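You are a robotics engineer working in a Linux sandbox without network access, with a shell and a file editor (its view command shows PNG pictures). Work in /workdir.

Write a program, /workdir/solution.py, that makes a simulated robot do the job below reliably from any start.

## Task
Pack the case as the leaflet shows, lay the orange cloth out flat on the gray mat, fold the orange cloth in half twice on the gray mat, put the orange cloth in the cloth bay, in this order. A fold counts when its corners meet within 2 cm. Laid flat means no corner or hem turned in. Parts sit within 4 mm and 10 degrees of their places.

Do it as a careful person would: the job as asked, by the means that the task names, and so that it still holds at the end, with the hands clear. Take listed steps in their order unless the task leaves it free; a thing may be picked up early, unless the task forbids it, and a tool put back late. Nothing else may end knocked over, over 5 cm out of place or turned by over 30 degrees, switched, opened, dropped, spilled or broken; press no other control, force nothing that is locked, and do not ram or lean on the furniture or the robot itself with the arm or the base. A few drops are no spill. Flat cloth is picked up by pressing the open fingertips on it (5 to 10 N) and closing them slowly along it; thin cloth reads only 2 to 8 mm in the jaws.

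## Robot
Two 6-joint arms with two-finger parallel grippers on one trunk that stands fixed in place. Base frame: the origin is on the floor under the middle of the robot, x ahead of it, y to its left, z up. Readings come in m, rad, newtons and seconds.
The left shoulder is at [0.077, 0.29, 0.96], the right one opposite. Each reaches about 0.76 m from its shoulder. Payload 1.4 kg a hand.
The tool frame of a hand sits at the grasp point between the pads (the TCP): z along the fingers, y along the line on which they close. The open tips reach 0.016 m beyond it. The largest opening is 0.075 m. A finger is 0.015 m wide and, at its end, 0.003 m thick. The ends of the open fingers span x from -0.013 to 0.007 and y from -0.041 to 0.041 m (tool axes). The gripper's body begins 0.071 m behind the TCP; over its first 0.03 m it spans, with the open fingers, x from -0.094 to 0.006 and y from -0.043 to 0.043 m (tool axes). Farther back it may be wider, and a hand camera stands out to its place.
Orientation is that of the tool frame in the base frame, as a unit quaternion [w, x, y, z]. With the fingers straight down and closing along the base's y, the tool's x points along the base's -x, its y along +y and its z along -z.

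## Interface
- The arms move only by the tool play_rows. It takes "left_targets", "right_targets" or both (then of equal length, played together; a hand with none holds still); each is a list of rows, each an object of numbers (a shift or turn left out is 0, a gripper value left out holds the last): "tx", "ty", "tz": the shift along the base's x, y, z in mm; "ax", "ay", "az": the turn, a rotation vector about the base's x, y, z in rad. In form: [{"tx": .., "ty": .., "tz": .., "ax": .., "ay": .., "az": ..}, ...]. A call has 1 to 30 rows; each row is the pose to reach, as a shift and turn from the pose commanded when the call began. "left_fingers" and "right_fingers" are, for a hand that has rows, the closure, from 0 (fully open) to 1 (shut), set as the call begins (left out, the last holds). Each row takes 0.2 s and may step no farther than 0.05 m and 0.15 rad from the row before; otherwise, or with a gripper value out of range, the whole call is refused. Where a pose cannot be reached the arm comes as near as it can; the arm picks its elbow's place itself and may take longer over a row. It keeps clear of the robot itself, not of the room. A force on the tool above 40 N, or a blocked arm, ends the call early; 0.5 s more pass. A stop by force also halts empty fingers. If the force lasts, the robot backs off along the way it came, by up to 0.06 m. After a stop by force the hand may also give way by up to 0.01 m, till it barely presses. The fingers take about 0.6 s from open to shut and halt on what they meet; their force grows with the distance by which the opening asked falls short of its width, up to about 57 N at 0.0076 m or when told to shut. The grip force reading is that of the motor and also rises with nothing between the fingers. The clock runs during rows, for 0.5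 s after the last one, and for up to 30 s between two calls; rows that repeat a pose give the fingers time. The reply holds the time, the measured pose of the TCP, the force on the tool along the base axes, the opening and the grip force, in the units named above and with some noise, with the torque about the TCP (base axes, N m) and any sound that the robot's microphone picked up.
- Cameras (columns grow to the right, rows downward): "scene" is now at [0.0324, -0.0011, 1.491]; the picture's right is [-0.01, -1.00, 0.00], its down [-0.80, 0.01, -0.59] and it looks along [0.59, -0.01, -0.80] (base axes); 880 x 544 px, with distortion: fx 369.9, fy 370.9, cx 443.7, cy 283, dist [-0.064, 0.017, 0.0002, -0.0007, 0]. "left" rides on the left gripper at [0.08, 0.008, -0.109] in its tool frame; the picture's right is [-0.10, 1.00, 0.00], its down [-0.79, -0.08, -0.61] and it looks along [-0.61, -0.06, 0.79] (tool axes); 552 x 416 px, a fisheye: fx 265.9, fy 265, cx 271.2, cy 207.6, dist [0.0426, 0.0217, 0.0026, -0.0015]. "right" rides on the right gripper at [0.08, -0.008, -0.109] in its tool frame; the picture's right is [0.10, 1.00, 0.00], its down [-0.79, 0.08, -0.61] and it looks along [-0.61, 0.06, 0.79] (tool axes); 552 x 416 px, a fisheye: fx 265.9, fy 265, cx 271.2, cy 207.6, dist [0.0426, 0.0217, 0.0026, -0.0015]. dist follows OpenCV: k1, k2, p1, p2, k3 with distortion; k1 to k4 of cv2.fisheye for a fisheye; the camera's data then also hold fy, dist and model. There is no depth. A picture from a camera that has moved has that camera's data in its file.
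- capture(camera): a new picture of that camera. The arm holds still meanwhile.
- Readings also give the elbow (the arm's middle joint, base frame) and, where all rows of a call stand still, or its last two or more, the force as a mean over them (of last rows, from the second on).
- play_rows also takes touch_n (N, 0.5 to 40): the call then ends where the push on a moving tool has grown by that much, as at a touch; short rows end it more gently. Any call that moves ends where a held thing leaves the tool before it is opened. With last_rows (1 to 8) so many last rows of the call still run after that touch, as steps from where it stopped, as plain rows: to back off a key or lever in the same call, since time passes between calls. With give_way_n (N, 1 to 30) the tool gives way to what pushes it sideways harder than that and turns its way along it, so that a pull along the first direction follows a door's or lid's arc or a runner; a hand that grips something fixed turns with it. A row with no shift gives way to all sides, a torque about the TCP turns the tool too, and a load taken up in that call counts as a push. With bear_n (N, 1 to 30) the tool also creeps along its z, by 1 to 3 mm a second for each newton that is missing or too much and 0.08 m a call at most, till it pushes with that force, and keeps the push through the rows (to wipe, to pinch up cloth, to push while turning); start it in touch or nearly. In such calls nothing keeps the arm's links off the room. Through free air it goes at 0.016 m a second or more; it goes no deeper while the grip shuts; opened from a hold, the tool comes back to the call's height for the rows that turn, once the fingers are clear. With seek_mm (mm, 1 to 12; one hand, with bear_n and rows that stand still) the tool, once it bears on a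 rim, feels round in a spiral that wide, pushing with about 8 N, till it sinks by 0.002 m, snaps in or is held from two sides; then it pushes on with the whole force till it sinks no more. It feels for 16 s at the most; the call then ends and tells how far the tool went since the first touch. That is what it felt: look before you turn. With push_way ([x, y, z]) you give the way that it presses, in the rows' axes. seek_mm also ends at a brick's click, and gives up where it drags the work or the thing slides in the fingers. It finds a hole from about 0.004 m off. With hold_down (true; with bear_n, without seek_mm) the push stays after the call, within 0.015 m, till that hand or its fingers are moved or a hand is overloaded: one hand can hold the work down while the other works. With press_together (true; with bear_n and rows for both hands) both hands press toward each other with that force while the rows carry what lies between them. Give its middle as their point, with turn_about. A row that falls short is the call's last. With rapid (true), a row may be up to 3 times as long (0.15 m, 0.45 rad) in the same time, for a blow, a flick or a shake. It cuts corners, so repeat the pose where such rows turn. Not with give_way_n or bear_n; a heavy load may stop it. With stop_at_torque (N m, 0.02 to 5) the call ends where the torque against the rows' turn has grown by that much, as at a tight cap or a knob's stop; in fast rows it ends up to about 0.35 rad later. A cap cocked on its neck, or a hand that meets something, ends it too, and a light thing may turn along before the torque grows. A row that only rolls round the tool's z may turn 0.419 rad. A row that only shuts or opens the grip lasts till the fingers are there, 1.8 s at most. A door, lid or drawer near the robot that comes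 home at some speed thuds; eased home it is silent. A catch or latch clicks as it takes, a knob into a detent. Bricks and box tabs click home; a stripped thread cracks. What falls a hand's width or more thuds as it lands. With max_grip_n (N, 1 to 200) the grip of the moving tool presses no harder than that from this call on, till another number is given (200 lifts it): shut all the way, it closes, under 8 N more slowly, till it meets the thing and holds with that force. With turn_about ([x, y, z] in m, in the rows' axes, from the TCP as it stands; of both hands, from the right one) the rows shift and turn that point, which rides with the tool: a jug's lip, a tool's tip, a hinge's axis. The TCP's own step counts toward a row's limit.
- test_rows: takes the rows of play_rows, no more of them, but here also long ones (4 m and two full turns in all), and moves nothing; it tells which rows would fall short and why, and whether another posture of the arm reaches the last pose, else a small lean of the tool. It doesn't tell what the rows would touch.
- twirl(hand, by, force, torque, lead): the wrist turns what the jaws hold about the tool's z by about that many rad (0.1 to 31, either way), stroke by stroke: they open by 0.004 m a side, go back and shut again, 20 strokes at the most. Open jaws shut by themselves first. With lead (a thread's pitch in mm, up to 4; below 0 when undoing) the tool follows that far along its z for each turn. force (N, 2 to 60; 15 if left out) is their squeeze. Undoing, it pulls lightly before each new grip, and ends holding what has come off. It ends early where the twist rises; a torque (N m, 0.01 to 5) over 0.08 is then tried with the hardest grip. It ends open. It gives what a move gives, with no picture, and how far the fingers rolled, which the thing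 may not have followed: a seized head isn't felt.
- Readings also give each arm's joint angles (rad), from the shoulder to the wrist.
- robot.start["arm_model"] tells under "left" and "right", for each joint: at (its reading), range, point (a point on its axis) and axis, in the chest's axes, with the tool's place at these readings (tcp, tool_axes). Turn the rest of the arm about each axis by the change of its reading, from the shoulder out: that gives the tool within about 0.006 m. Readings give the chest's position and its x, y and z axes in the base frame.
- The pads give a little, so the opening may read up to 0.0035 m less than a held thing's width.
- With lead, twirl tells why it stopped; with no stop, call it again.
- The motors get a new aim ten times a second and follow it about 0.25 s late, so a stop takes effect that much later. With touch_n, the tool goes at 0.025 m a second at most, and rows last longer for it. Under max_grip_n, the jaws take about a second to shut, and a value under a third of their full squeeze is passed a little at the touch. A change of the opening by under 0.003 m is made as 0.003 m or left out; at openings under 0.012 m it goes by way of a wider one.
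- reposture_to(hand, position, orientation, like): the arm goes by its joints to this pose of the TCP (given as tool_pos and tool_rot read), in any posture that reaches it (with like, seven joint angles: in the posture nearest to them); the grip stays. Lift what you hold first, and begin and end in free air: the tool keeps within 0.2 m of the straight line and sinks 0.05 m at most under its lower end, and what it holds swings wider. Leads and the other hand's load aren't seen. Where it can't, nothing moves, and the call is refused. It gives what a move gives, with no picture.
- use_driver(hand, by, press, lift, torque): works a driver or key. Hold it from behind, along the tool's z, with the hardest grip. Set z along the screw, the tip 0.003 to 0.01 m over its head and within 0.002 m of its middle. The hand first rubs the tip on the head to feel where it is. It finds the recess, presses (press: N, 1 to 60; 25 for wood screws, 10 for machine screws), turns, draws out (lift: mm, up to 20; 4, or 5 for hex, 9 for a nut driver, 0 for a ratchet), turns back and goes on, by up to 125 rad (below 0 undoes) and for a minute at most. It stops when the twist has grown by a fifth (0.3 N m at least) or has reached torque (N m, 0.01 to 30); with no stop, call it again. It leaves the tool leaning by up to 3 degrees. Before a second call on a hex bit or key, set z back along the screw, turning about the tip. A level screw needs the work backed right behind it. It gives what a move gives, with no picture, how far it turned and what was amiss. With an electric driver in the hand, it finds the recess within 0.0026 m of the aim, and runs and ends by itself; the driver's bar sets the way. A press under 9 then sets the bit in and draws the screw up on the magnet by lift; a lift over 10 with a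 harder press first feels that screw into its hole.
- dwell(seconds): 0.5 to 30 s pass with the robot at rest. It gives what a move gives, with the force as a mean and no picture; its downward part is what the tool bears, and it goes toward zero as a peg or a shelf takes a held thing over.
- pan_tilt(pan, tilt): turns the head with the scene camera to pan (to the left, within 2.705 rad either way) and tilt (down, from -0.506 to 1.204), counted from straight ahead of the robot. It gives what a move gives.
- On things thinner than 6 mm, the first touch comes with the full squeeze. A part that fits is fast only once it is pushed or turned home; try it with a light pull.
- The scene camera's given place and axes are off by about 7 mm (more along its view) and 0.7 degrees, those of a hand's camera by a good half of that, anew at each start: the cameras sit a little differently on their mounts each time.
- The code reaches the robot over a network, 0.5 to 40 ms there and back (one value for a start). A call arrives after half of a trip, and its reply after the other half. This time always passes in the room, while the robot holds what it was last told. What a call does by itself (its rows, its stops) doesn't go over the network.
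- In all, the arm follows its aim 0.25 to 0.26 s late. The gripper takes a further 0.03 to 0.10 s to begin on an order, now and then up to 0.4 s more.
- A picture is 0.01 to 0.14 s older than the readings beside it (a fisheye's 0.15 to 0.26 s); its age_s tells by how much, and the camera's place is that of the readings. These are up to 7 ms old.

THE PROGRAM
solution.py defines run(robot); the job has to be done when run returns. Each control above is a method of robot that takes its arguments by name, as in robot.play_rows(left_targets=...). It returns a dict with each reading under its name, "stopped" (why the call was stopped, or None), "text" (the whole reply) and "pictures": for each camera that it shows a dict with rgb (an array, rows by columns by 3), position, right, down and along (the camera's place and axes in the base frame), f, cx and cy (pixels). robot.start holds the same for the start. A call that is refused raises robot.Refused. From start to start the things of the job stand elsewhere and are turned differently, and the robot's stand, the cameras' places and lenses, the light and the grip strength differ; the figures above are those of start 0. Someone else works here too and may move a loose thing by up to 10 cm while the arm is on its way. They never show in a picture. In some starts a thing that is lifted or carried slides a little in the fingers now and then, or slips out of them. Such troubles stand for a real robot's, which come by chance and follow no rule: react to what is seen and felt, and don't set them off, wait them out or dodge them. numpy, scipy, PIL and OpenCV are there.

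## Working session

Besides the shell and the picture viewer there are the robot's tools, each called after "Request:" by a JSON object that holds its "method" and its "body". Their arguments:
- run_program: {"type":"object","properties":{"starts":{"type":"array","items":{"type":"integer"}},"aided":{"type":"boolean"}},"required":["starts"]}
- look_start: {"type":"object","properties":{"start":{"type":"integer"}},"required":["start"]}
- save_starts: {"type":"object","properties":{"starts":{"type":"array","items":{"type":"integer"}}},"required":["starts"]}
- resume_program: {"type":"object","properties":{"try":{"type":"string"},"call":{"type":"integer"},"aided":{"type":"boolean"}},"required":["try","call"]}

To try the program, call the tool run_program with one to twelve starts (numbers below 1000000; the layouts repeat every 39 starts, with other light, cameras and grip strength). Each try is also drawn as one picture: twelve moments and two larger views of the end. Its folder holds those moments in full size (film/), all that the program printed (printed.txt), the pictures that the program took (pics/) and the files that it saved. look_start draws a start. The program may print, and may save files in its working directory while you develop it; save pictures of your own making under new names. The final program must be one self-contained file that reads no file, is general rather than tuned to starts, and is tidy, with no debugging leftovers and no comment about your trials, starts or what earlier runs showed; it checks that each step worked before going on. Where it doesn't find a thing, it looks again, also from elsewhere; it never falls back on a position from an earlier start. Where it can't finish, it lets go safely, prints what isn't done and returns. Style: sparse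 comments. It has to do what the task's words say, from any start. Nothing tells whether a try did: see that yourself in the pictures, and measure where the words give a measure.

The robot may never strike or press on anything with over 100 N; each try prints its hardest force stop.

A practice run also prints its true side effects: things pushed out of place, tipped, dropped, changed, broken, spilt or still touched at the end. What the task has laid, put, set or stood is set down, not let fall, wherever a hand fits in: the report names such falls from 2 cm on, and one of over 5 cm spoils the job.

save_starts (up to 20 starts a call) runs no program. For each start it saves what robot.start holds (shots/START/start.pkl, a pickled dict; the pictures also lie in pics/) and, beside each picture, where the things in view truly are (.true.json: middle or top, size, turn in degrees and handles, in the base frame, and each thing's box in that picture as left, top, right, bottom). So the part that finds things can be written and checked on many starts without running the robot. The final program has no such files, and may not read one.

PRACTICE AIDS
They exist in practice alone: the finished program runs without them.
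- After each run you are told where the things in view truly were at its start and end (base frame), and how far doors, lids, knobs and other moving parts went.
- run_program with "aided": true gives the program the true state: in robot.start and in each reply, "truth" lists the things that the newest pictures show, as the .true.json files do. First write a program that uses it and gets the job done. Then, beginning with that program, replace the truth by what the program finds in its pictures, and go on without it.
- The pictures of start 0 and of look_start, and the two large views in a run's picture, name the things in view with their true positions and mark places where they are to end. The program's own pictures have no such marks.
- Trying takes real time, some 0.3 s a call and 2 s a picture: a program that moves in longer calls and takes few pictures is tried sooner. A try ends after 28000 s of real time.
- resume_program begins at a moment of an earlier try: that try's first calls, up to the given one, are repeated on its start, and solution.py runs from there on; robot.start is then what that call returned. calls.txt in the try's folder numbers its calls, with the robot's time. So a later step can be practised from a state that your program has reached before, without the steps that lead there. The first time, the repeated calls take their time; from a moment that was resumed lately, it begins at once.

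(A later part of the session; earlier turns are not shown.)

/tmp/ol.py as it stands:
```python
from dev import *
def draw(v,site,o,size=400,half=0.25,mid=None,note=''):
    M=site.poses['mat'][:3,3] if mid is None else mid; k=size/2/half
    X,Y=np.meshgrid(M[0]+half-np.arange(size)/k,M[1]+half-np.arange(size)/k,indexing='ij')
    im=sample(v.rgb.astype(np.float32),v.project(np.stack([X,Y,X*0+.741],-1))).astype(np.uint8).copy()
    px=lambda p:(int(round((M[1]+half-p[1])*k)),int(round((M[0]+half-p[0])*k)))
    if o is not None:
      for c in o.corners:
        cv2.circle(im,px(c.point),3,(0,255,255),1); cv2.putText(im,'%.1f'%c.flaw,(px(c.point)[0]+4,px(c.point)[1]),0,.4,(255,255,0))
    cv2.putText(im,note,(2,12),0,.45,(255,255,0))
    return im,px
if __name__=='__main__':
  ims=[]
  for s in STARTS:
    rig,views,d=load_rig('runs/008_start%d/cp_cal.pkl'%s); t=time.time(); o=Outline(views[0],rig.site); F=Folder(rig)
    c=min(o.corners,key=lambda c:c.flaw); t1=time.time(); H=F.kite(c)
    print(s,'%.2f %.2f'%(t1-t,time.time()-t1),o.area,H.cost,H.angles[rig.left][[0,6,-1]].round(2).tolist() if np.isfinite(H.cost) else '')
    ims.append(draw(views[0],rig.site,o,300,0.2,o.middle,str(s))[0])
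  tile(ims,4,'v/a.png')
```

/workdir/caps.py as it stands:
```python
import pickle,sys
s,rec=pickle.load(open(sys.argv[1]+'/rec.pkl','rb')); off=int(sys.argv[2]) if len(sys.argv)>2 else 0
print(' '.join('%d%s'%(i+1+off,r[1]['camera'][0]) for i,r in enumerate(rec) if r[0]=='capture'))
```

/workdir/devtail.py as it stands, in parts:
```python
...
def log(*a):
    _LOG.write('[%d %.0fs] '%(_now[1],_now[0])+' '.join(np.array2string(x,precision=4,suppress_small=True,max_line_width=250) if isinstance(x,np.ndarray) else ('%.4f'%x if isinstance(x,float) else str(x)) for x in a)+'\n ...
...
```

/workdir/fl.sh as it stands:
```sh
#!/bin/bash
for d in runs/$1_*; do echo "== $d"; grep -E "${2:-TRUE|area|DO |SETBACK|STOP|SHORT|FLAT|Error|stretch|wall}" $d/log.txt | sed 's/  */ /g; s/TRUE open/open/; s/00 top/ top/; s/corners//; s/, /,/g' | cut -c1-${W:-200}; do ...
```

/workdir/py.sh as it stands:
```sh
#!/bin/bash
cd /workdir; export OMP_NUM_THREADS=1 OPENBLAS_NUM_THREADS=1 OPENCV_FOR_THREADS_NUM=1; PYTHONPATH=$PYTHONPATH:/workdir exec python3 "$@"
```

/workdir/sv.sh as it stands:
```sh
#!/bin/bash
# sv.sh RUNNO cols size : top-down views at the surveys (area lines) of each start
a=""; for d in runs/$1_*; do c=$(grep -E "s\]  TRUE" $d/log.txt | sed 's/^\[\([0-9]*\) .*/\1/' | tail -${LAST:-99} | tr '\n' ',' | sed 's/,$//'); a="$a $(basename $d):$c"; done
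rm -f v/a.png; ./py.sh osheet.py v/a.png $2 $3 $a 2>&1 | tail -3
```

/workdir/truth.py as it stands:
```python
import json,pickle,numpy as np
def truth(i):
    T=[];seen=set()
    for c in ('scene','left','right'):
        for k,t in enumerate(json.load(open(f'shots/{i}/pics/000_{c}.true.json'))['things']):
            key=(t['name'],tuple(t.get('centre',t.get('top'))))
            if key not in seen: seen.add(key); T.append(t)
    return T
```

```bash
cd /workdir && LAST=2 ./sv.sh 032 4 330; ./fl.sh 032 "area|DO |SETBACK|stretch|slid" | cut -c1-190
```

```text
== runs/032_start0
[7 13s] area 0.276 2(94,8 a69 f1.9 p12) x(77,198 a82 f1.5 p12) x(14,215 a67 f3.6 p12) 3(-62,112 a101 f0.8 p4) [187 190 65 128]
[7 13s] DO drag 4.3484
[20 40s] area 0.332 2(-18,-136 a84 f1.0 p25) x(86,136 a95 f0.8 p12) x(55,140 a122 f2.7 p12) x(12,98 a128 f2.5 p25) 3(-22,68 a102 f1.0 p12) x(-74,16 a122 f2.3 p12) 
[20 40s] DO lay 3.0185
[41 68s] stretch 0.2525 behind 0.0100 0.0019 0.0022
[53 81s] slid left [8. 2. 5.] [-8. 8. 0.] [ 3. -2.4 4.1]
[53 81s] slid right [ 2. -2. 3.] [-8. -8. 0.] [2.6 3. 4.3]
[58 90s] area 0.846 2(-185,-189 a74 f1.7 p12) 1(44,-156 a99 f0.7 p12) 0(42,101 a82 f0.6 p12) 3(-187,79 a90 f0.4 p8) [232 257 230 269]
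[67 102s] slid left [11. 7. 2.] [20. 8. 0.] [-7.2 0.8 4.6]
[67 102s] slid right [14. -3. 3.] [20. -8. -0.] [-6. -2.8 4.1]
[72 107s] area 0.893 2(-185,-184 a77 f1.2 p12) 1(58,-157 a91 f0.8 p12) 0(51,106 a82 f0.6 p12) 3(-187,80 a93 f0.7 p25) [246 264 240 265]
== runs/032_start1
[7 13s] area 0.271 x(18,-18 a112 f1.3 p12) 2(60,26 a92 f0.6 p12) x(49,163 a155 f4.4 p25) x(48,209 a93 f1.1 p25) x(-12,217 a94 f2.0 p25) 0(-20,198 a121 f5.4 p25) 3(-97,79 a88 f0.6 p12) [151 2
[7 13s] DO drag 4.2040
[20 40s] area 0.271 x(29,-101 a82 f2.0 p25) x(81,110 a93 f0.6 p25) x(46,114 a124 f2.2 p25) 3(-93,0 a90 f0.4 p12) [159 218 35 181]
[20 40s] DO lay 6.1962
[36 61s] stretch 0.2231 behind 0.0133 0.0017 0.0017
[48 73s] slid left [12. -0. 5.] [-8. 8. 0.] [ 3.9 -2.3 0.9]
[48 73s] slid right [-0. -1. 2.] [-8. -8. 0.] [2.6 2.4 4.5]
[53 82s] area 0.788 3(-179,-151 a84 f0.5 p12) 2(62,-150 a96 f0.5 p1) 1(45,103 a100 f1.0 p25) x(-144,71 a127 f3.1 p12) [242 255 192 225]
[62 94s] slid left [11. 6. 3.] [19. 9. 0.] [-5.3 0.7 4.7]
[62 94s] slid right [13. -5. 2.] [20. -7. -0.] [-6.1 -1.8 5.2]
[67 99s] area 0.842 3(-179,-151 a85 f0.4 p12) 2(74,-154 a87 f0.3 p2) 1(57,109 a95 f0.5 p25) x(-143,74 a139 f4.1 p12) 0(-162,51 a152 f4.4 p12) [254 264 204 228]
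== runs/032_start11
[7 14s] area 0.312 2(48,-1 a80 f1.1 p12) x(56,200 a98 f1.4 p25) 0(-1,227 a53 f3.8 p6) 3(-98,141 a94 f0.9 p12) 
[7 14s] DO lay 4.3364
[26 44s] stretch 0.2253 behind 0.0132 0.0018 0.0020
[38 56s] slid left [4. 4. 4.] [8. 8. 0.] [-4.3 -1.6 3.9]
[38 56s] slid right [ 4. -5. 2.] [ 8. -8. 0.] [-5.6 -1. 3.4]
[44 66s] area 0.570 x(-43,17 a118 f1.5 p12) x(190,-71 a72 f1.4 p12) 2(174,169 a89 f0.5 p12) 1(-50,142 a99 f0.8 p3) [249 241 226 124]
[44 66s] DO drag 3.5095
[56 87s] area 0.427 1(45,-93 a101 f0.8 p1) x(104,-140 a79 f2.5 p4) x(148,-104 a154 f7.6 p12) 3(212,-70 a93 f1.1 p12) x(235,-33 a97 f1.0 p12) 2(93,140 a77 f1.1 p4) [ 75 169 224 238]
[56 87s] DO lay -1.8516
[73 108s] stretch 0.2523 behind 0.0093 0.0021 0.0021
[85 120s] slid left [5. 2. 4.] [-8. 8. 0.] [ 3.3 -2.1 3.4]
[85 120s] slid right [1. 0. 2.] [-8. -8. 0.] [4.3 2.2 2.8]
[90 125s] area 0.795 1(-129,-75 a84 f0.7 p12) 0(99,-78 a90 f0.0 p25) 3(97,144 a118 f2.0 p11) 2(-126,188 a70 f2.5 p12) [228 223 228 263]
[99 137s] slid left [13. 5. 2.] [20. 8. 0.] [-5.7 0. 4.2]
[99 137s] slid right [13. -4. 1.] [20. -8. -0.] [-3.1 0.4 4.6]
[104 143s] area 0.803 1(-115,-78 a84 f0.7 p12) 0(112,-79 a90 f0.3 p25) 3(108,165 a88 f0.7 p4) 2(-117,183 a67 f2.9 p12) [227 244 226 261]
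== runs/032_start14
[7 14s] area 0.282 x(-46,-111 a118 f1.7 p25) 2(4,-56 a85 f1.1 p12) x(4,101 a88 f1.2 p12) 0(-48,132 a58 f2.4 p25) 3(-162,7 a90 f0.5 p12) [219 61 168 166]
[7 14s] DO drag 4.0326
[19 40s] area 0.281 x(-69,-112 a141 f4.6 p25) 2(-8,-85 a90 f0.6 p25) x(13,71 a128 f2.2 p12) x(-8,107 a103 f1.3 p12) x(-49,96 a120 f2.8 p12) x(-73,55 a113 f2.8 p12) 3(-157,-5 a88 f0.3 p12) [ 
[19 40s] DO lay 4.2752
[36 66s] stretch 0.2217 behind 0.0134 0.0022 0.0011
[48 79s] slid left [ 6. -0. 6.] [-8. 8. 0.] [ 3.7 -1.8 5.5]
[48 79s] slid right [-2. -3. 1.] [-8. -8. 0.] [3.3 3.6 4.4]
[53 88s] area 0.876 3(-184,-138 a84 f0.5 p12) 2(66,-129 a103 f1.1 p0) x(71,-92 a163 f7.5 p4) 1(47,120 a100 f0.8 p25) 0(-189,99 a94 f0.6 p12) [250 251 238 238]
[62 99s] slid left [13. 7. 3.] [19. 9. 0.] [-5.9 0. 4.7]
[62 99s] slid right [14. -5. 3.] [21. -7. -0.] [-8.4 -4. 4. ]
[67 104s] area 0.919 3(-176,-141 a85 f0.4 p12) 2(77,-132 a98 f0.8 p1) 1(57,126 a96 f0.5 p25) 0(-188,99 a95 f0.8 p12) [254 260 247 240]
== runs/032_start19
[7 13s] area 0.285 x(-23,-67 a108 f1.9 p25) 2(29,-15 a88 f0.4 p25) x(-11,162 a104 f1.5 p25) x(-64,172 a89 f0.7 p25) x(-90,51 a175 f32.5 p12) 3(-143,1 a90 f0.4 p12) [138 74 210 188]
[7 13s] DO drag 6.7162
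[20 36s] area 0.161 2(-83,-151 a49 f3.8 p25) x(-41,-129 a105 f1.1 p25) x(-3,-38 a83 f0.5 p25) x(-84,-8 a137 f2.7 p12) 3(-140,-21 a90 f0.6 p12) 
[20 36s] DO lay 3.8436
[21 41s] SETBACK the arm fell short
[25 45s] area 0.301 2(-56,-152 a95 f0.4 p0) x(7,117 a97 f0.8 p25) x(-23,117 a117 f2.1 p25) x(-45,81 a154 f5.7 p12) 3(-143,-32 a89 f0.4 p12) 
[25 45s] DO lay 4.9556
[42 68s] stretch 0.1608 behind 0.0117 0.0020 0.0017
[54 80s] slid left [10. 25. 3.] [-8. 8. 0.] [ 3.5 -3.7 9.5]
[54 80s] slid right [ 7. -20. 3.] [-8. -8. 0.] [4.4 4.4 5.6]
[59 85s] area 0.953 2(-181,-206 a88 f0.3 p12) 1(70,-171 a102 f0.9 p0) 0(55,86 a84 f0.5 p12) 3(-199,57 a93 f0.4 p12) [254 258 256 264]
[68 96s] slid left [10. 6. 3.] [19. 9. 0.] [-5.5 0.7 4. ]
[68 96s] slid right [16. -6. 3.] [20. -7. -0.] [-6.3 -1.6 2.6]
[73 102s] area 0.967 2(-171,-205 a86 f0.5 p12) 1(84,-174 a96 f0.6 p12) 0(63,90 a85 f0.5 p12) 3(-193,55 a94 f0.4 p12) [258 265 259 261]
== runs/032_start32
[7 14s] area 0.288 x(39,-78 a78 f1.3 p6) 3(132,66 a91 f0.3 p2) x(92,143 a75 f2.5 p25) x(39,161 a135 f5.8 p9) x(19,140 a162 f7.5 p2) x(-11,55 a138 f2.9 p12) 
[7 14s] DO lay 3.7926
[24 38s] stretch 0.1793 behind 0.0135 0.0020 0.0020
[36 50s] slid left [-2. 9. 1.] [8. 8. 0.] [-6.3 -2.7 6.2]
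[36 50s] slid right [ 4. -20. 11.] [ 8. -8. 0.] [-4.6 0.6 9. ]
[41 59s] area 0.702 x(-91,-81 a103 f1.1 p12) x(138,-138 a108 f1.4 p9) 3(188,37 a92 f0.8 p12) 0(-50,118 a80 f0.7 p3) [236 182 253 204]
[41 59s] DO lay 4.2552
[57 85s] stretch 0.2190 behind 0.0158 0.0020 0.0017
[69 97s] slid left [ 4. -0. 4.] [-8. 8. 0.] [ 2. -3.6 3. ]
[69 97s] slid right [5. 1. 3.] [-8. -8. 0.] [3.5 2.3 4.4]
[74 105s] area 0.920 x(-135,-129 a121 f2.1 p12) 2(124,-138 a91 f0.4 p0) x(125,-108 a168 f13.3 p25) x(123,-70 a150 f4.9 p25) 3(109,107 a98 f0.6 p12) 0(-142,112 a84 f0.5 p12) [259 247 251 242]
[83 117s] slid left [15. 6. 3.] [19. 9. 0.] [-5.5 0.9 4.6]
[83 117s] slid right [15. -4. 4.] [20. -7. -0.] [-6.2 -2.2 4.4]
[88 123s] area 0.939 1(-125,-138 a105 f1.4 p12) 2(139,-139 a90 f0.3 p1) 3(121,112 a93 f0.3 p12) 0(-137,110 a84 f0.5 p12) [264 252 259 248]
== runs/032_start7
[7 13s] area 0.275 x(22,-49 a127 f2.2 p12) 2(83,-29 a80 f1.0 p12) x(85,170 a90 f0.4 p25) 0(21,183 a62 f5.4 p25) x(19,163 a146 f10.0 p25) x(2,120 a177 f18.4 p25) 3(-66,69 a95 f0.9 p12) [ 64 2
[7 13s] DO drag 5.0194
[20 37s] area 0.357 2(21,-174 a76 f1.8 p25) 0(134,100 a32 f4.6 p12) x(19,82 a102 f1.3 p25) 3(-63,18 a92 f0.7 p12) [296 116 104 210]
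[20 37s] DO lay 3.7992
[41 67s] stretch 0.2591 behind 0.0137 0.0021 0.0021
[53 79s] slid left [-4. 5. 2.] [-8. 8. 0.] [ 2.3 -2.8 0. ]
[53 79s] slid right [-2. -1. 1.] [-8. -8. 0.] [3.2 2.5 3.3]
[58 88s] area 0.883 2(-169,-108 a96 f0.5 p12) 1(59,-88 a98 f0.9 p25) 0(63,169 a80 f0.8 p1) 3(-178,152 a97 f0.6 p12) [229 258 242 261]
[67 100s] slid left [12. 5. 2.] [20. 8. 0.] [-4.3 -0.3 4. ]
[67 100s] slid right [13. -5. 2.] [20. -8. 0.] [-6.4 -1.9 4. ]
[72 106s] area 0.928 2(-168,-107 a91 f0.4 p12) 1(73,-92 a93 f0.4 p25) 0(75,172 a84 f0.6 p3) 3(-178,152 a98 f0.6 p12) [242 264 254 260]
== runs/032_start8
[7 13s] area 0.233 x(-26,-65 a135 f5.6 p4) x(-3,-61 a115 f3.5 p25) 2(21,-19 a93 f0.4 p0) x(1,147 a98 f1.1 p25) 0(-47,169 a71 f2.0 p12) 3(-118,3 a95 f0.5 p12) [132 209 53 180]
[7 13s] DO drag 3.8064
[19 35s] area 0.259 x(50,-128 a114 f2.0 p4) 2(80,-92 a127 f2.9 p12) x(74,-57 a164 f4.9 p12) x(49,113 a77 f1.4 p25) x(13,97 a141 f4.1 p25) 1(-12,45 a121 f4.2 p12) 3(-58,-55 a82 f1.3 p12) [131
[19 35s] DO lay 7.5254
[38 63s] stretch 0.2611 behind 0.0104 0.0027 0.0032
[50 75s] slid left [1. 3. 2.] [8. 8. 0.] [-6. -2. 3.6]
[50 75s] slid right [ 3. -2. 5.] [ 8. -8. 0.] [-5.6 -1.1 3. ]
[55 84s] area 0.412 2(87,-215 a93 f0.5 p7) x(166,-195 a103 f1.1 p1) 0(160,94 a54 f5.8 p12) x(119,72 a149 f7.2 p12) 1(42,40 a91 f0.5 p12) [ 81 290 129 260]
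[55 84s] DO lay 2.4146
[71 108s] stretch 0.2570 behind 0.0107 0.0022 0.0020
[83 120s] slid left [0. 6. 2.] [-8. 8. 0.] [ 2.5 -2.1 2. ]
[83 120s] slid right [ 1. -0. 2.] [-8. -8. 0.] [2.6 3.2 3. ]
[88 128s] area 0.900 2(-123,-188 a86 f0.3 p12) 3(116,-167 a93 f0.5 p12) 0(117,90 a74 f1.7 p12) 1(-130,80 a86 f0.6 p12) [241 258 248 269]
[97 140s] slid left [17. 5. 3.] [20. 8. 0.] [-4.1 -0.6 5.5]
[97 140s] slid right [16. -5. 3.] [20. -8. 0.] [-6.9 -2.6 3.9]
[102 146s] area 0.942 2(-119,-186 a87 f0.4 p12) 3(130,-169 a91 f0.4 p12) 0(130,94 a80 f1.2 p12) 1(-127,81 a86 f0.7 p12) [250 264 258 268]
```

View /workdir/v/a.png

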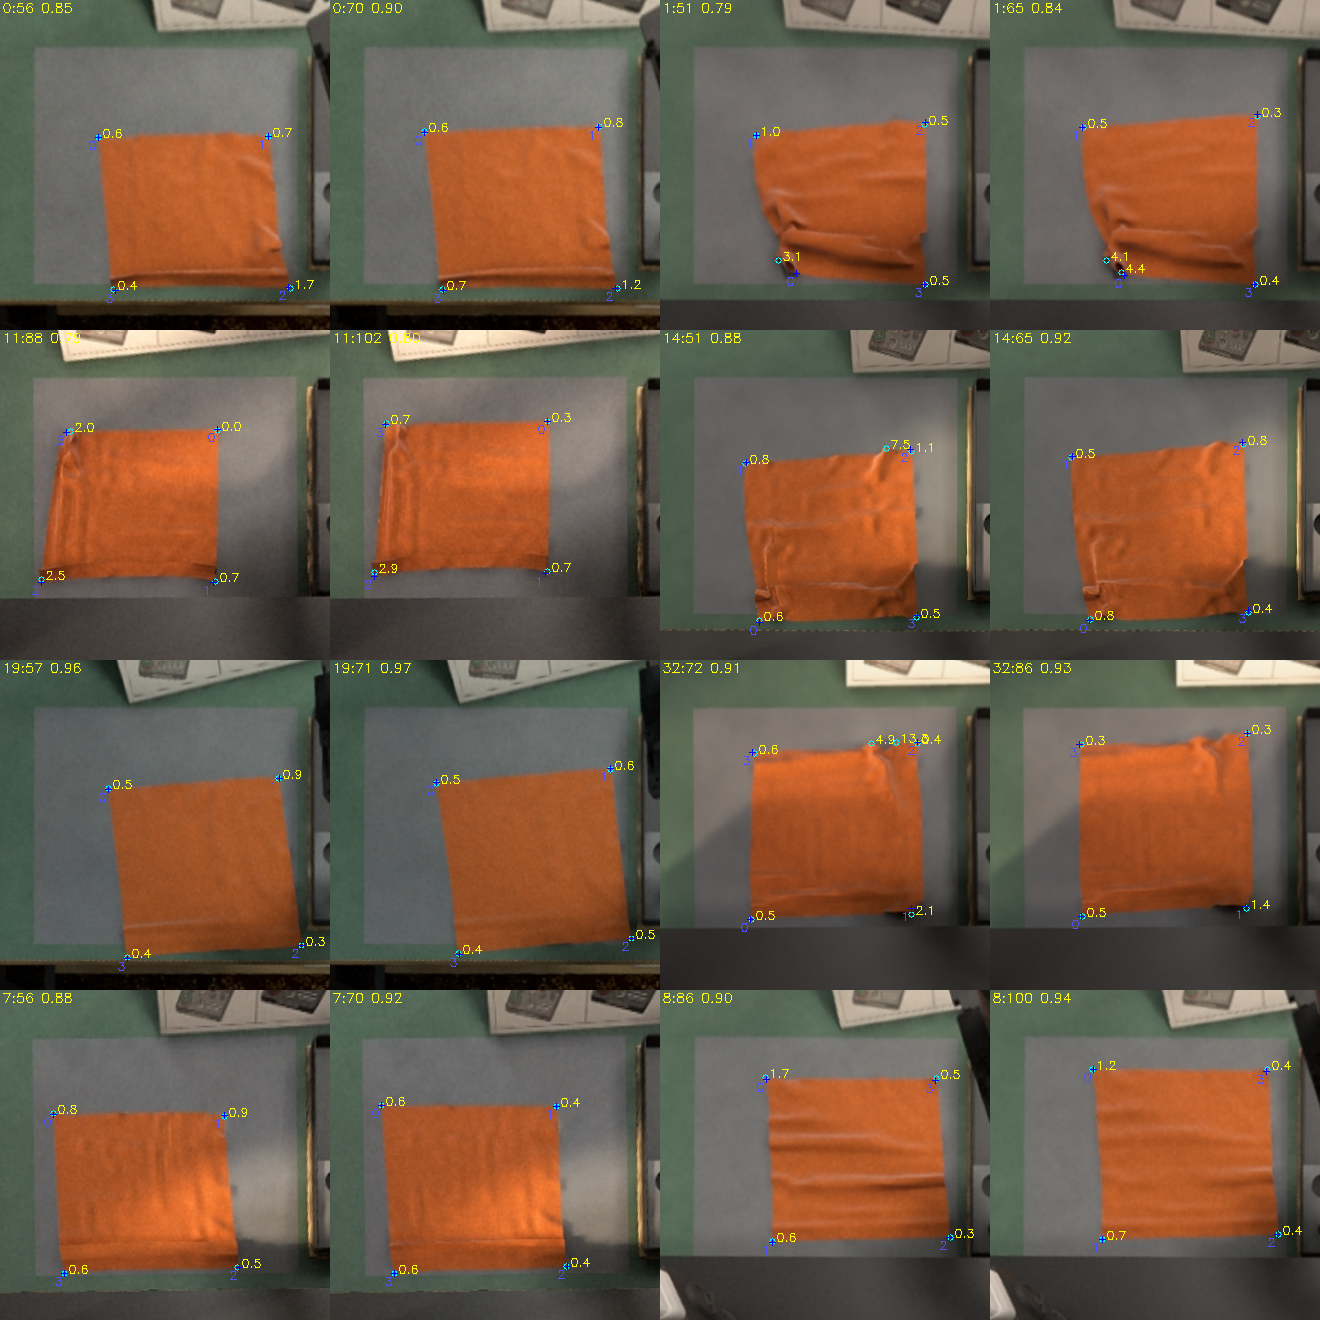

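```bash
cd /workdir && python3 - <<'E'
import re,glob
for run in ('030','031','032'):
    T=[];F=[]
    for f in glob.glob(f'runs/{run}_*/log.txt'):
        for l in open(f):
            m=re.search(r'area (\d\.\d+)',l)
            if m and float(m.group(1))<0.5:
                for t,fl,p in re.findall(r'([0-3x])\(-?\d+,-?\d+ a\d+ f([\d.]+) p(\d+)\)',l):
                    if float(fl)<2.2: (F if t=='x' else T).append((float(fl),int(p)))
    print(run,'true',sorted(T)); print('   false',sorted(F))
E
```

```text
030 true [(0.3, 2), (0.4, 6), (0.5, 2), (0.5, 3), (0.5, 4), (0.6, 10), (0.7, 2), (0.7, 3), (0.8, 0), (0.8, 2), (0.9, 1), (1.4, 1), (1.7, 1), (1.9, 23)]
   false [(0.5, 5), (0.6, 9), (0.7, 25), (0.8, 7), (0.8, 16), (1.4, 25), (1.4, 25), (1.5, 25), (1.5, 25), (1.8, 5), (1.8, 25), (1.9, 4), (2.0, 25)]
031 true [(0.3, 2), (0.4, 1), (0.4, 2), (0.4, 5), (0.5, 1), (0.5, 2), (0.5, 3), (0.5, 6), (0.5, 7), (0.6, 1), (0.6, 3), (0.6, 9), (0.6, 11), (0.7, 0), (0.7, 1), (0.8, 3), (0.8, 5), (0.9, 0), (0.9, 1), (0.9, 1), (0.9, 2), (1.0, 0), (1.0, 1), (1.1, 4), (1.1, 6), (1.1, 6), (1.2, 15), (1.2, 25), (1.4, 5), (1.7, 1), (1.7, 2), (1.8, 23), (2.0, 1), (2.1, 21)]
   false [(0.4, 6), (0.4, 25), (0.5, 4), (0.6, 14), (0.7, 9), (0.7, 14), (0.9, 25), (0.9, 25), (1.0, 7), (1.0, 9), (1.1, 5), (1.3, 25), (1.3, 25), (1.4, 2), (1.4, 7), (1.4, 25), (1.5, 25), (1.6, 5), (1.6, 11), (1.7, 3), (1.7, 20), (1.7, 25), (1.8, 6), (1.8, 8), (1.9, 14), (2.0, 8)]
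032 true [(0.3, 2), (0.3, 12), (0.4, 0), (0.4, 0), (0.4, 12), (0.4, 12), (0.4, 12), (0.4, 25), (0.5, 7), (0.5, 12), (0.5, 12), (0.5, 12), (0.6, 12), (0.6, 12), (0.6, 12), (0.6, 25), (0.7, 12), (0.8, 1), (0.8, 4), (0.9, 12), (0.9, 12), (1.0, 12), (1.0, 12), (1.0, 25), (1.1, 4), (1.1, 12), (1.1, 12), (1.1, 12), (1.3, 12), (1.8, 25), (1.9, 12), (2.0, 12)]
   false [(0.4, 25), (0.5, 25), (0.6, 25), (0.7, 25), (0.8, 12), (0.8, 25), (1.0, 12), (1.1, 1), (1.1, 25), (1.1, 25), (1.1, 25), (1.2, 12), (1.3, 6), (1.3, 12), (1.3, 12), (1.3, 25), (1.4, 25), (1.4, 25), (1.5, 12), (1.5, 25), (1.7, 25), (1.9, 25), (2.0, 4), (2.0, 25), (2.0, 25), (2.1, 25)]
```

```bash
cd /workdir && cat osheet.py; cat dev.py; cat /tmp/t1.py
```

```text
# osheet.py out cols size run[:calls] ...  top-down scene views with outline corners and true corners
from ol import *
import re,ast
out,cols,size=sys.argv[1],int(sys.argv[2]),int(sys.argv[3]); ims=[]
for a in sys.argv[4:]:
    run,_,calls=a.partition(':'); run='runs/'+run; V=pickle.load(open(run+'/views.pkl','rb')); site=Site.__new__(Site); site.__dict__.update(V.pop('site')); txt=open(run+'/log.txt').read()
    for n in ([int(c) for c in calls.split(',')] if calls else [n for n in V if not V[n]['fisheye']]):
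        v=unpack_views([V[n]])[0]; o=Outline(v,site); m=re.search(r'\[%d \d+s\].*TRUE open (\S+) top \S+ corners (.*)'%n,txt)
        half=float(os.environ.get('HALF',0.25)); mid=o.middle if 'HALF' in os.environ and o.area>0.001 else None
        im,px=draw(v,site,None if 'NOC' in os.environ else o,size,half,mid,note='%s:%d %s'%(run.split('start')[-1],n,m[1][:4] if m else ''))
        if m:
            for k,c in enumerate(ast.literal_eval(m[2])): p=px(apply(site.poses['mat'],vec(*c)/1000)); cv2.drawMarker(im,p,(0,0,255),0,6); cv2.putText(im,str(k),(p[0]-10,p[1]+12),0,.4,(80,80,255))
        ims.append(im)
    while not calls and len(ims)%cols: ims.append(ims[0]*0)
tile(ims,cols,out)
import sys,glob,pickle,time,os
src=''.join(open(f).read() for f in sorted(glob.glob('/workdir/src/[a-y]_*.py')))
open('/tmp/lib_all.py','w').write(src)
exec(compile(src,'/tmp/lib_all.py','exec'))
np.set_printoptions(precision=4,suppress=True,linewidth=200)
from truth import truth
def unpack_views(ds):
    out=[]
    for d in ds:
        v=View.__new__(View); v.__dict__.update(d); v._tones={}; v.shades=None; out.append(v)
    return out
def load_cp(path):
    n,d=pickle.load(open(path,'rb'))
    site=Site.__new__(Site); site.__dict__.update(d['site'])
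    return site,unpack_views(d['extra'].get('views',[])),d
def tile(ims,cols,out):
    h=max(i.shape[0] for i in ims); w=max(i.shape[1] for i in ims)
    ims=[cv2.copyMakeBorder(i,0,h-i.shape[0],0,w-i.shape[1],0) for i in ims]
    while len(ims)%cols: ims.append(ims[0]*0)
    cv2.imwrite(out,np.vstack([np.hstack(ims[i:i+cols]) for i in range(0,len(ims),cols)])[...,::-1])
TRUE_NAMES={'head cleaner bottle':'cleaner bottle'}
def true_parts(s,site,T=None):
    T=T or truth(s%39); C=site.poses['case']; off=-vec(*[t for t in truth(s%39) if t['name']=='tape care case'][0]['centre'][:2],0)
    out={}
    for t in T:
        n=TRUE_NAMES.get(t['name'],t['name'])
        if n=='leader roll': n='red leader roll' if 'red leader roll' not in out else 'green leader roll'
        if n in SHAPES and n not in out: out[n]=(apply(C,t['centre']+off),np.radians(t['yaw'])+rotvec(C[:3,:3])[2],t['tilt'])
    return out
STARTS=(0,1,4,7,8,11,14,19,25,32,33,35)
def log(*a):
    if os.environ.get('L'): print(*a)
class FakeRobot:
    Refused=RuntimeError
    def __init__(s,start): s.start=start
def load_rig(path):
    site,views,d=load_cp(path); rig=Rig(FakeRobot(d['start'])); rig.site=site; rig.scene_fix=d['fix']
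    for k,a in rig.arms.items(): a.__dict__.update(d['arms'][k])
    return rig,views,d
PICS=0
def true_cloth(*a): pass
HOOK=None
from dev import *
import re
for s in (0,1,7,8,11,14,19,32):
    rig,views,d=load_rig('runs/032_start%d/cp_smooth.pkl'%s); H=Hands(rig,[]); S=Spreader(H); V=pickle.load(open('runs/032_start%d/views.pkl'%s,'rb')); c=max(k for k in V if k!='site')-2; o=Outline(unpack_views([V[c]])[0],rig.site); q=o.quad()
    print('==',s,[c.point[:2].round(2).tolist() for c in q],sides_of(q))
    for k in (0,2):
        a,b=q[k],q[k+1]; u=unit(b.point-a.point); t=time.time()
        h=S.smoothing([(a,-0.008*u),(b,0.014*u)] if k==0 else [(a,-0.014*u),(b,0.008*u)])
        if np.isfinite(h.cost): print([(x.name,h.routes[x][0][:2].round(2).tolist(),h.angles[x][0].round(2).tolist()) for x in h.arms],round(time.time()-t,1))
```

```bash
cd /workdir && for r in 024 029; do echo == $r; grep -E "TRUE|area|pinch|shut" runs/${r}_start7/log.txt | cut -c1-170 | tail -16; done; sed -n '/^def experiment/,$p' runs/029_start7/solution.py
```

```text
== 024
[117 197s] pinch [('right', [-112, -87], [-0.03, 0.0, -0.04], [-0.03, 0.0, -0.25], np.float64(0.0))] cost 0.8057
[128 210s]   shut right 0.0025 27.7000
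[129 210s] pinched TRUE open 0.4600 top 0.7550 corners [[-151, 161, 14], [-148, -98, 14], [-150, -98, 2], [-162, 166, 2]]
[132 215s] arrived TRUE open 0.2500 top 0.7690 corners [[-160, 167, 12], [-149, 114, 29], [-144, 106, 13], [-161, 171, 2]]
[135 216s] opened TRUE open 0.2500 top 0.7760 corners [[-160, 165, 12], [-153, 113, 36], [-145, 106, 26], [-161, 170, 1]]
[138 218s] swept TRUE open 0.2500 top 0.7670 corners [[-161, 166, 10], [-162, 173, 11], [-154, 165, 25], [-161, 169, 2]]
[142 224s]  TRUE open 0.2500 top 0.7670 corners [[-161, 166, 10], [-162, 173, 11], [-154, 164, 24], [-161, 169, 2]]
[144 224s] area 0.0173 [([-165, 39], 93, 0.5), ([-31, 39], 86, 0.5), ([-34, 171], 90, 0.4), ([-160, 174], 95, 0.7)] sides [0.0085 0.0071 0.0177 0.0236] [0.0158 0.0099]
[144 224s] pinch [('right', [-109, 57], [-0.01, 0.0, -0.07], [-0.01, 0.0, 0.0], np.float64(0.0))] cost 0.0002
[156 238s]   shut right 0.0038 22.2000
[157 238s] pinched TRUE open 0.2100 top 0.7720 corners [[-166, 171, 11], [-168, 175, 11], [-166, 161, 22], [-167, 175, 2]]
[160 244s] top TRUE open 0.0800 top 0.9120 corners [[3, -247, 52], [3, -245, 52], [0, -228, 71], [8, -264, 38]]
[163 247s] arrived TRUE open 0.2200 top 0.7860 corners [[-7, -267, 19], [-2, -261, 22], [-4, -274, 34], [-4, -275, 14]]
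[167 250s] opened TRUE open 0.2400 top 0.7770 corners [[-8, -268, 19], [-3, -261, 21], [-4, -274, 34], [-5, -280, 14]]
[170 252s] up TRUE open 0.2400 top 0.7770 corners [[-7, -268, 20], [-3, -261, 22], [-5, -274, 34], [-5, -280, 14]]
[173 255s] end TRUE open 0.2400 top 0.7770 corners [[-7, -268, 20], [-3, -261, 22], [-5, -274, 34], [-5, -280, 14]]
== 029
[145 0s]  TRUE open 0.2500 top 0.7670 corners [[-161, 166, 10], [-162, 173, 11], [-154, 164, 24], [-161, 169, 2]]
[145 0s] pinch [('left', [-147, 151], [0.79, -0.15, 0.0], [0.79, -0.15, 0.0], np.float64(0.0))] cost 0.0278
[151 234s] pressing TRUE open 0.2600 top 0.7670 corners [[-164, 166, 1], [-168, 173, 1], [-161, 168, 2], [-161, 169, 0]]
[154 235s] patted TRUE open 0.2500 top 0.7670 corners [[-163, 166, 6], [-165, 173, 6], [-159, 167, 16], [-161, 169, 2]]
[155 235s] pinch [('left', [-145, 148], [0.79, -0.15, 0.0], [0.79, -0.15, 0.0], np.float64(0.0))] cost 0.0278
[163 248s]   shut left 0.0021 8.5000
[164 248s] repinched TRUE open 0.2400 top 0.7620 corners [[-162, 161, 2], [-167, 163, 1], [-149, 152, 4], [-158, 165, 1]]
[168 250s] opened TRUE open 0.2600 top 0.7650 corners [[-167, 167, 2], [-175, 172, 2], [-145, 161, 4], [-163, 171, 1]]
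[171 252s] set TRUE open 0.2600 top 0.7640 corners [[-166, 167, 4], [-173, 173, 2], [-157, 165, 11], [-163, 171, 1]]
[174 259s] later TRUE open 0.2600 top 0.7640 corners [[-166, 167, 4], [-173, 173, 2], [-157, 165, 11], [-163, 171, 1]]
def experiment(robot):
    rig,_=restore(robot,'/workdir/runs/024_start7/cp_f2.pkl'); F=Folder(rig); L,R=rig.left,rig.right
    rig.scene(); own=true_cloth(rig)[0]; c=own[3]*(1,1,0)+TABLE_Z*UP; d=unit(vec(1,-1,0))
    pat(F,L,c+0.022*d+0.004*UP,heading_of(d),0.022,5)
    H=Handling(F.room,{L:[c+0.026*d+0.004*UP]},{L:heading_of(d)},slack=0.15); shut(F,H,5); shots(F,'repinched',H.arms)
    rig.play({L:[pressing(L,H.pose(L,0,-0.004*UP),3)]*2},free=False); rig.hold([L],0.034,1); shots(F,'opened',H.arms)
    rig.play(rig.lines(H.poses([0],0.05*UP),0.02,1),free=False); shots(F,'set',[L])
    rig.hold([L],None,30); shots(F,'later',[L])
```

```bash
cd /workdir && cat > /tmp/t2.py <<'E'
from dev import *
from collections import defaultdict
d=defaultdict(list)
for s in range(39):
    m=[t for t in truth(s) if t['name']=='gray mat'][0]['top']; d[tuple(m[:2])].append(s)
for k in sorted(d): print(k,d[k])
E
./py.sh /tmp/t2.py; sed -n 1,60p src/a_geom.py
```

```text
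(0.345, -0.01) [11]
(0.345, 0.04) [16, 27, 32, 36]
(0.345, 0.09) [9, 29]
(0.345, 0.14) [2, 23, 26, 33, 38]
(0.345, 0.19) [8]
(0.395, 0.04) [7, 13, 31]
(0.395, 0.09) [1, 3, 4, 6, 10, 12, 14, 17, 18, 20, 21, 22, 24, 25, 28, 34, 35]
(0.395, 0.14) [15, 30]
(0.395, 0.19) [37]
(0.445, 0.09) [5]
(0.445, 0.14) [0, 19]
"""Packs the tape care case, then spreads, folds and stows the orange cloth."""
import itertools

import cv2
import numpy as np
from scipy import ndimage, optimize
from scipy.spatial.transform import Rotation

UP = np.array([0.0, 0.0, 1.0])
DOWN = np.diag([-1.0, 1.0, -1.0])
HANDS = ("left", "right")


def vec(*values):
    return np.array(values, float)


def unit(v):
    v = np.asarray(v, float)
    return v / (np.linalg.norm(v, axis=-1, keepdims=True) + 1e-12)


def norm(v):
    return float(np.linalg.norm(v))


def dot(a, b):
    return np.sum(a * b, -1)


def rot(rotvec):
    return cv2.Rodrigues(np.asarray(rotvec, float))[0]


def rotvec(matrix):
    return Rotation.from_matrix(matrix).as_rotvec()


def rot_z(angle):
    return rot([0.0, 0.0, angle])


def wrap(angle, period=2 * np.pi):
    return (angle + period / 2) % period - period / 2


def pose(position, matrix=None):
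    T = np.eye(4)
    T[:3, 3] = position
    if matrix is not None:
        T[:3, :3] = matrix
    return T


def inverse(T):
    return pose(-T[:3, :3].T @ T[:3, 3], T[:3, :3].T)


def apply(T, points):
    return np.asarray(points, float) @ T[:3, :3].T + T[:3, 3]
```

```bash
cd /workdir && sed -n '/^def trailing/,/^class Grip/p' runs/024_start7/solution.py; sed -n '/^def pat/,/^def /p' runs/029_start7/solution.py; python3 caps.py runs/024_start7 | tail -12; grep -n "def floor" -A16 src/b_edges.py; grep -n "def within" -A6 src/b_edges.py
```

```text
def trailing(start, end, length):
    """Points that lay a hanging cloth down taut, from where it first touches the table to the end."""
    heights, runs = vec(1.04, 0.93, 0.7, 0.45, 0.2, 0.06, 0.025, 0.0), vec(0, 0.1, 0.29, 0.5, 0.73, 0.88, 0.95, 1)
    return [start + (end - start) * run + (height * length + 0.003) * UP for height, run in zip(heights, runs)]


def rising(point, top):
    """Points that take the cloth up off the table and on to where it hangs."""
    height = top[2] - point[2]
    return [point + (top - point) * (run, run, 0) + share * height * UP
            for run, share in ((0, 0), (0, 0.12), (0.1, 0.4), (0.3, 0.7), (0.6, 0.95), (1, 1))]


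class Grip:
def pat(F,arm,p,heading,opening,newtons):
    rig=F.rig; H=Handling(F.room,{arm:[p]},{arm:heading},opening=opening,slack=0.15); F.press(H,newtons); shots(F,'pressing',[arm])
    rig.play(rig.lines(H.poses([0],0.05*UP),0.02,1),free=False); shots(F,'patted',[arm]); return H
def experiment(robot):
1s 2l 3r 6l 7r 10l 11r 14s 16s 18s 19l 20r 22s 23l 24r 27s 28l 29r 32r 35r 37r 41s 42r 44s 45r 47s 48r 50s 51r 54s 55l 56r 59r 62r 65r 69s 70r 72s 73r 75s 76r 79s 80r 82s 83r 85s
262:    def floor(self, points):
263-        """Height of what lies under these points."""
264-        z = np.where(self.within("board", points, BOARD_HALF), BOARD_Z, TABLE_Z)
265-        z = np.where(self.within("case", points, CASE_HALF), RIM_Z, z)
266-        own = apply(inverse(self.poses["case"]), points)[..., :2]
267-        z = np.where((np.abs(own - FOAM) < FOAM_HALF).all(-1), FOAM_Z, z)
268-        return np.where((np.abs(own - BAY) < BAY_HALF).all(-1), BAY_Z, z)
241:    def within(self, name, points, half):
242-        return (np.abs(apply(inverse(self.poses[name]), points)[..., :2]) < half).all(-1)
243-
244-    def on_table(self, points, margin=0.0):
245-        own = apply(inverse(self.poses["mat"]), points)[..., :2]
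246-        return (np.abs(own - TABLE) < TABLE_HALF - margin).all(-1)
247-
```

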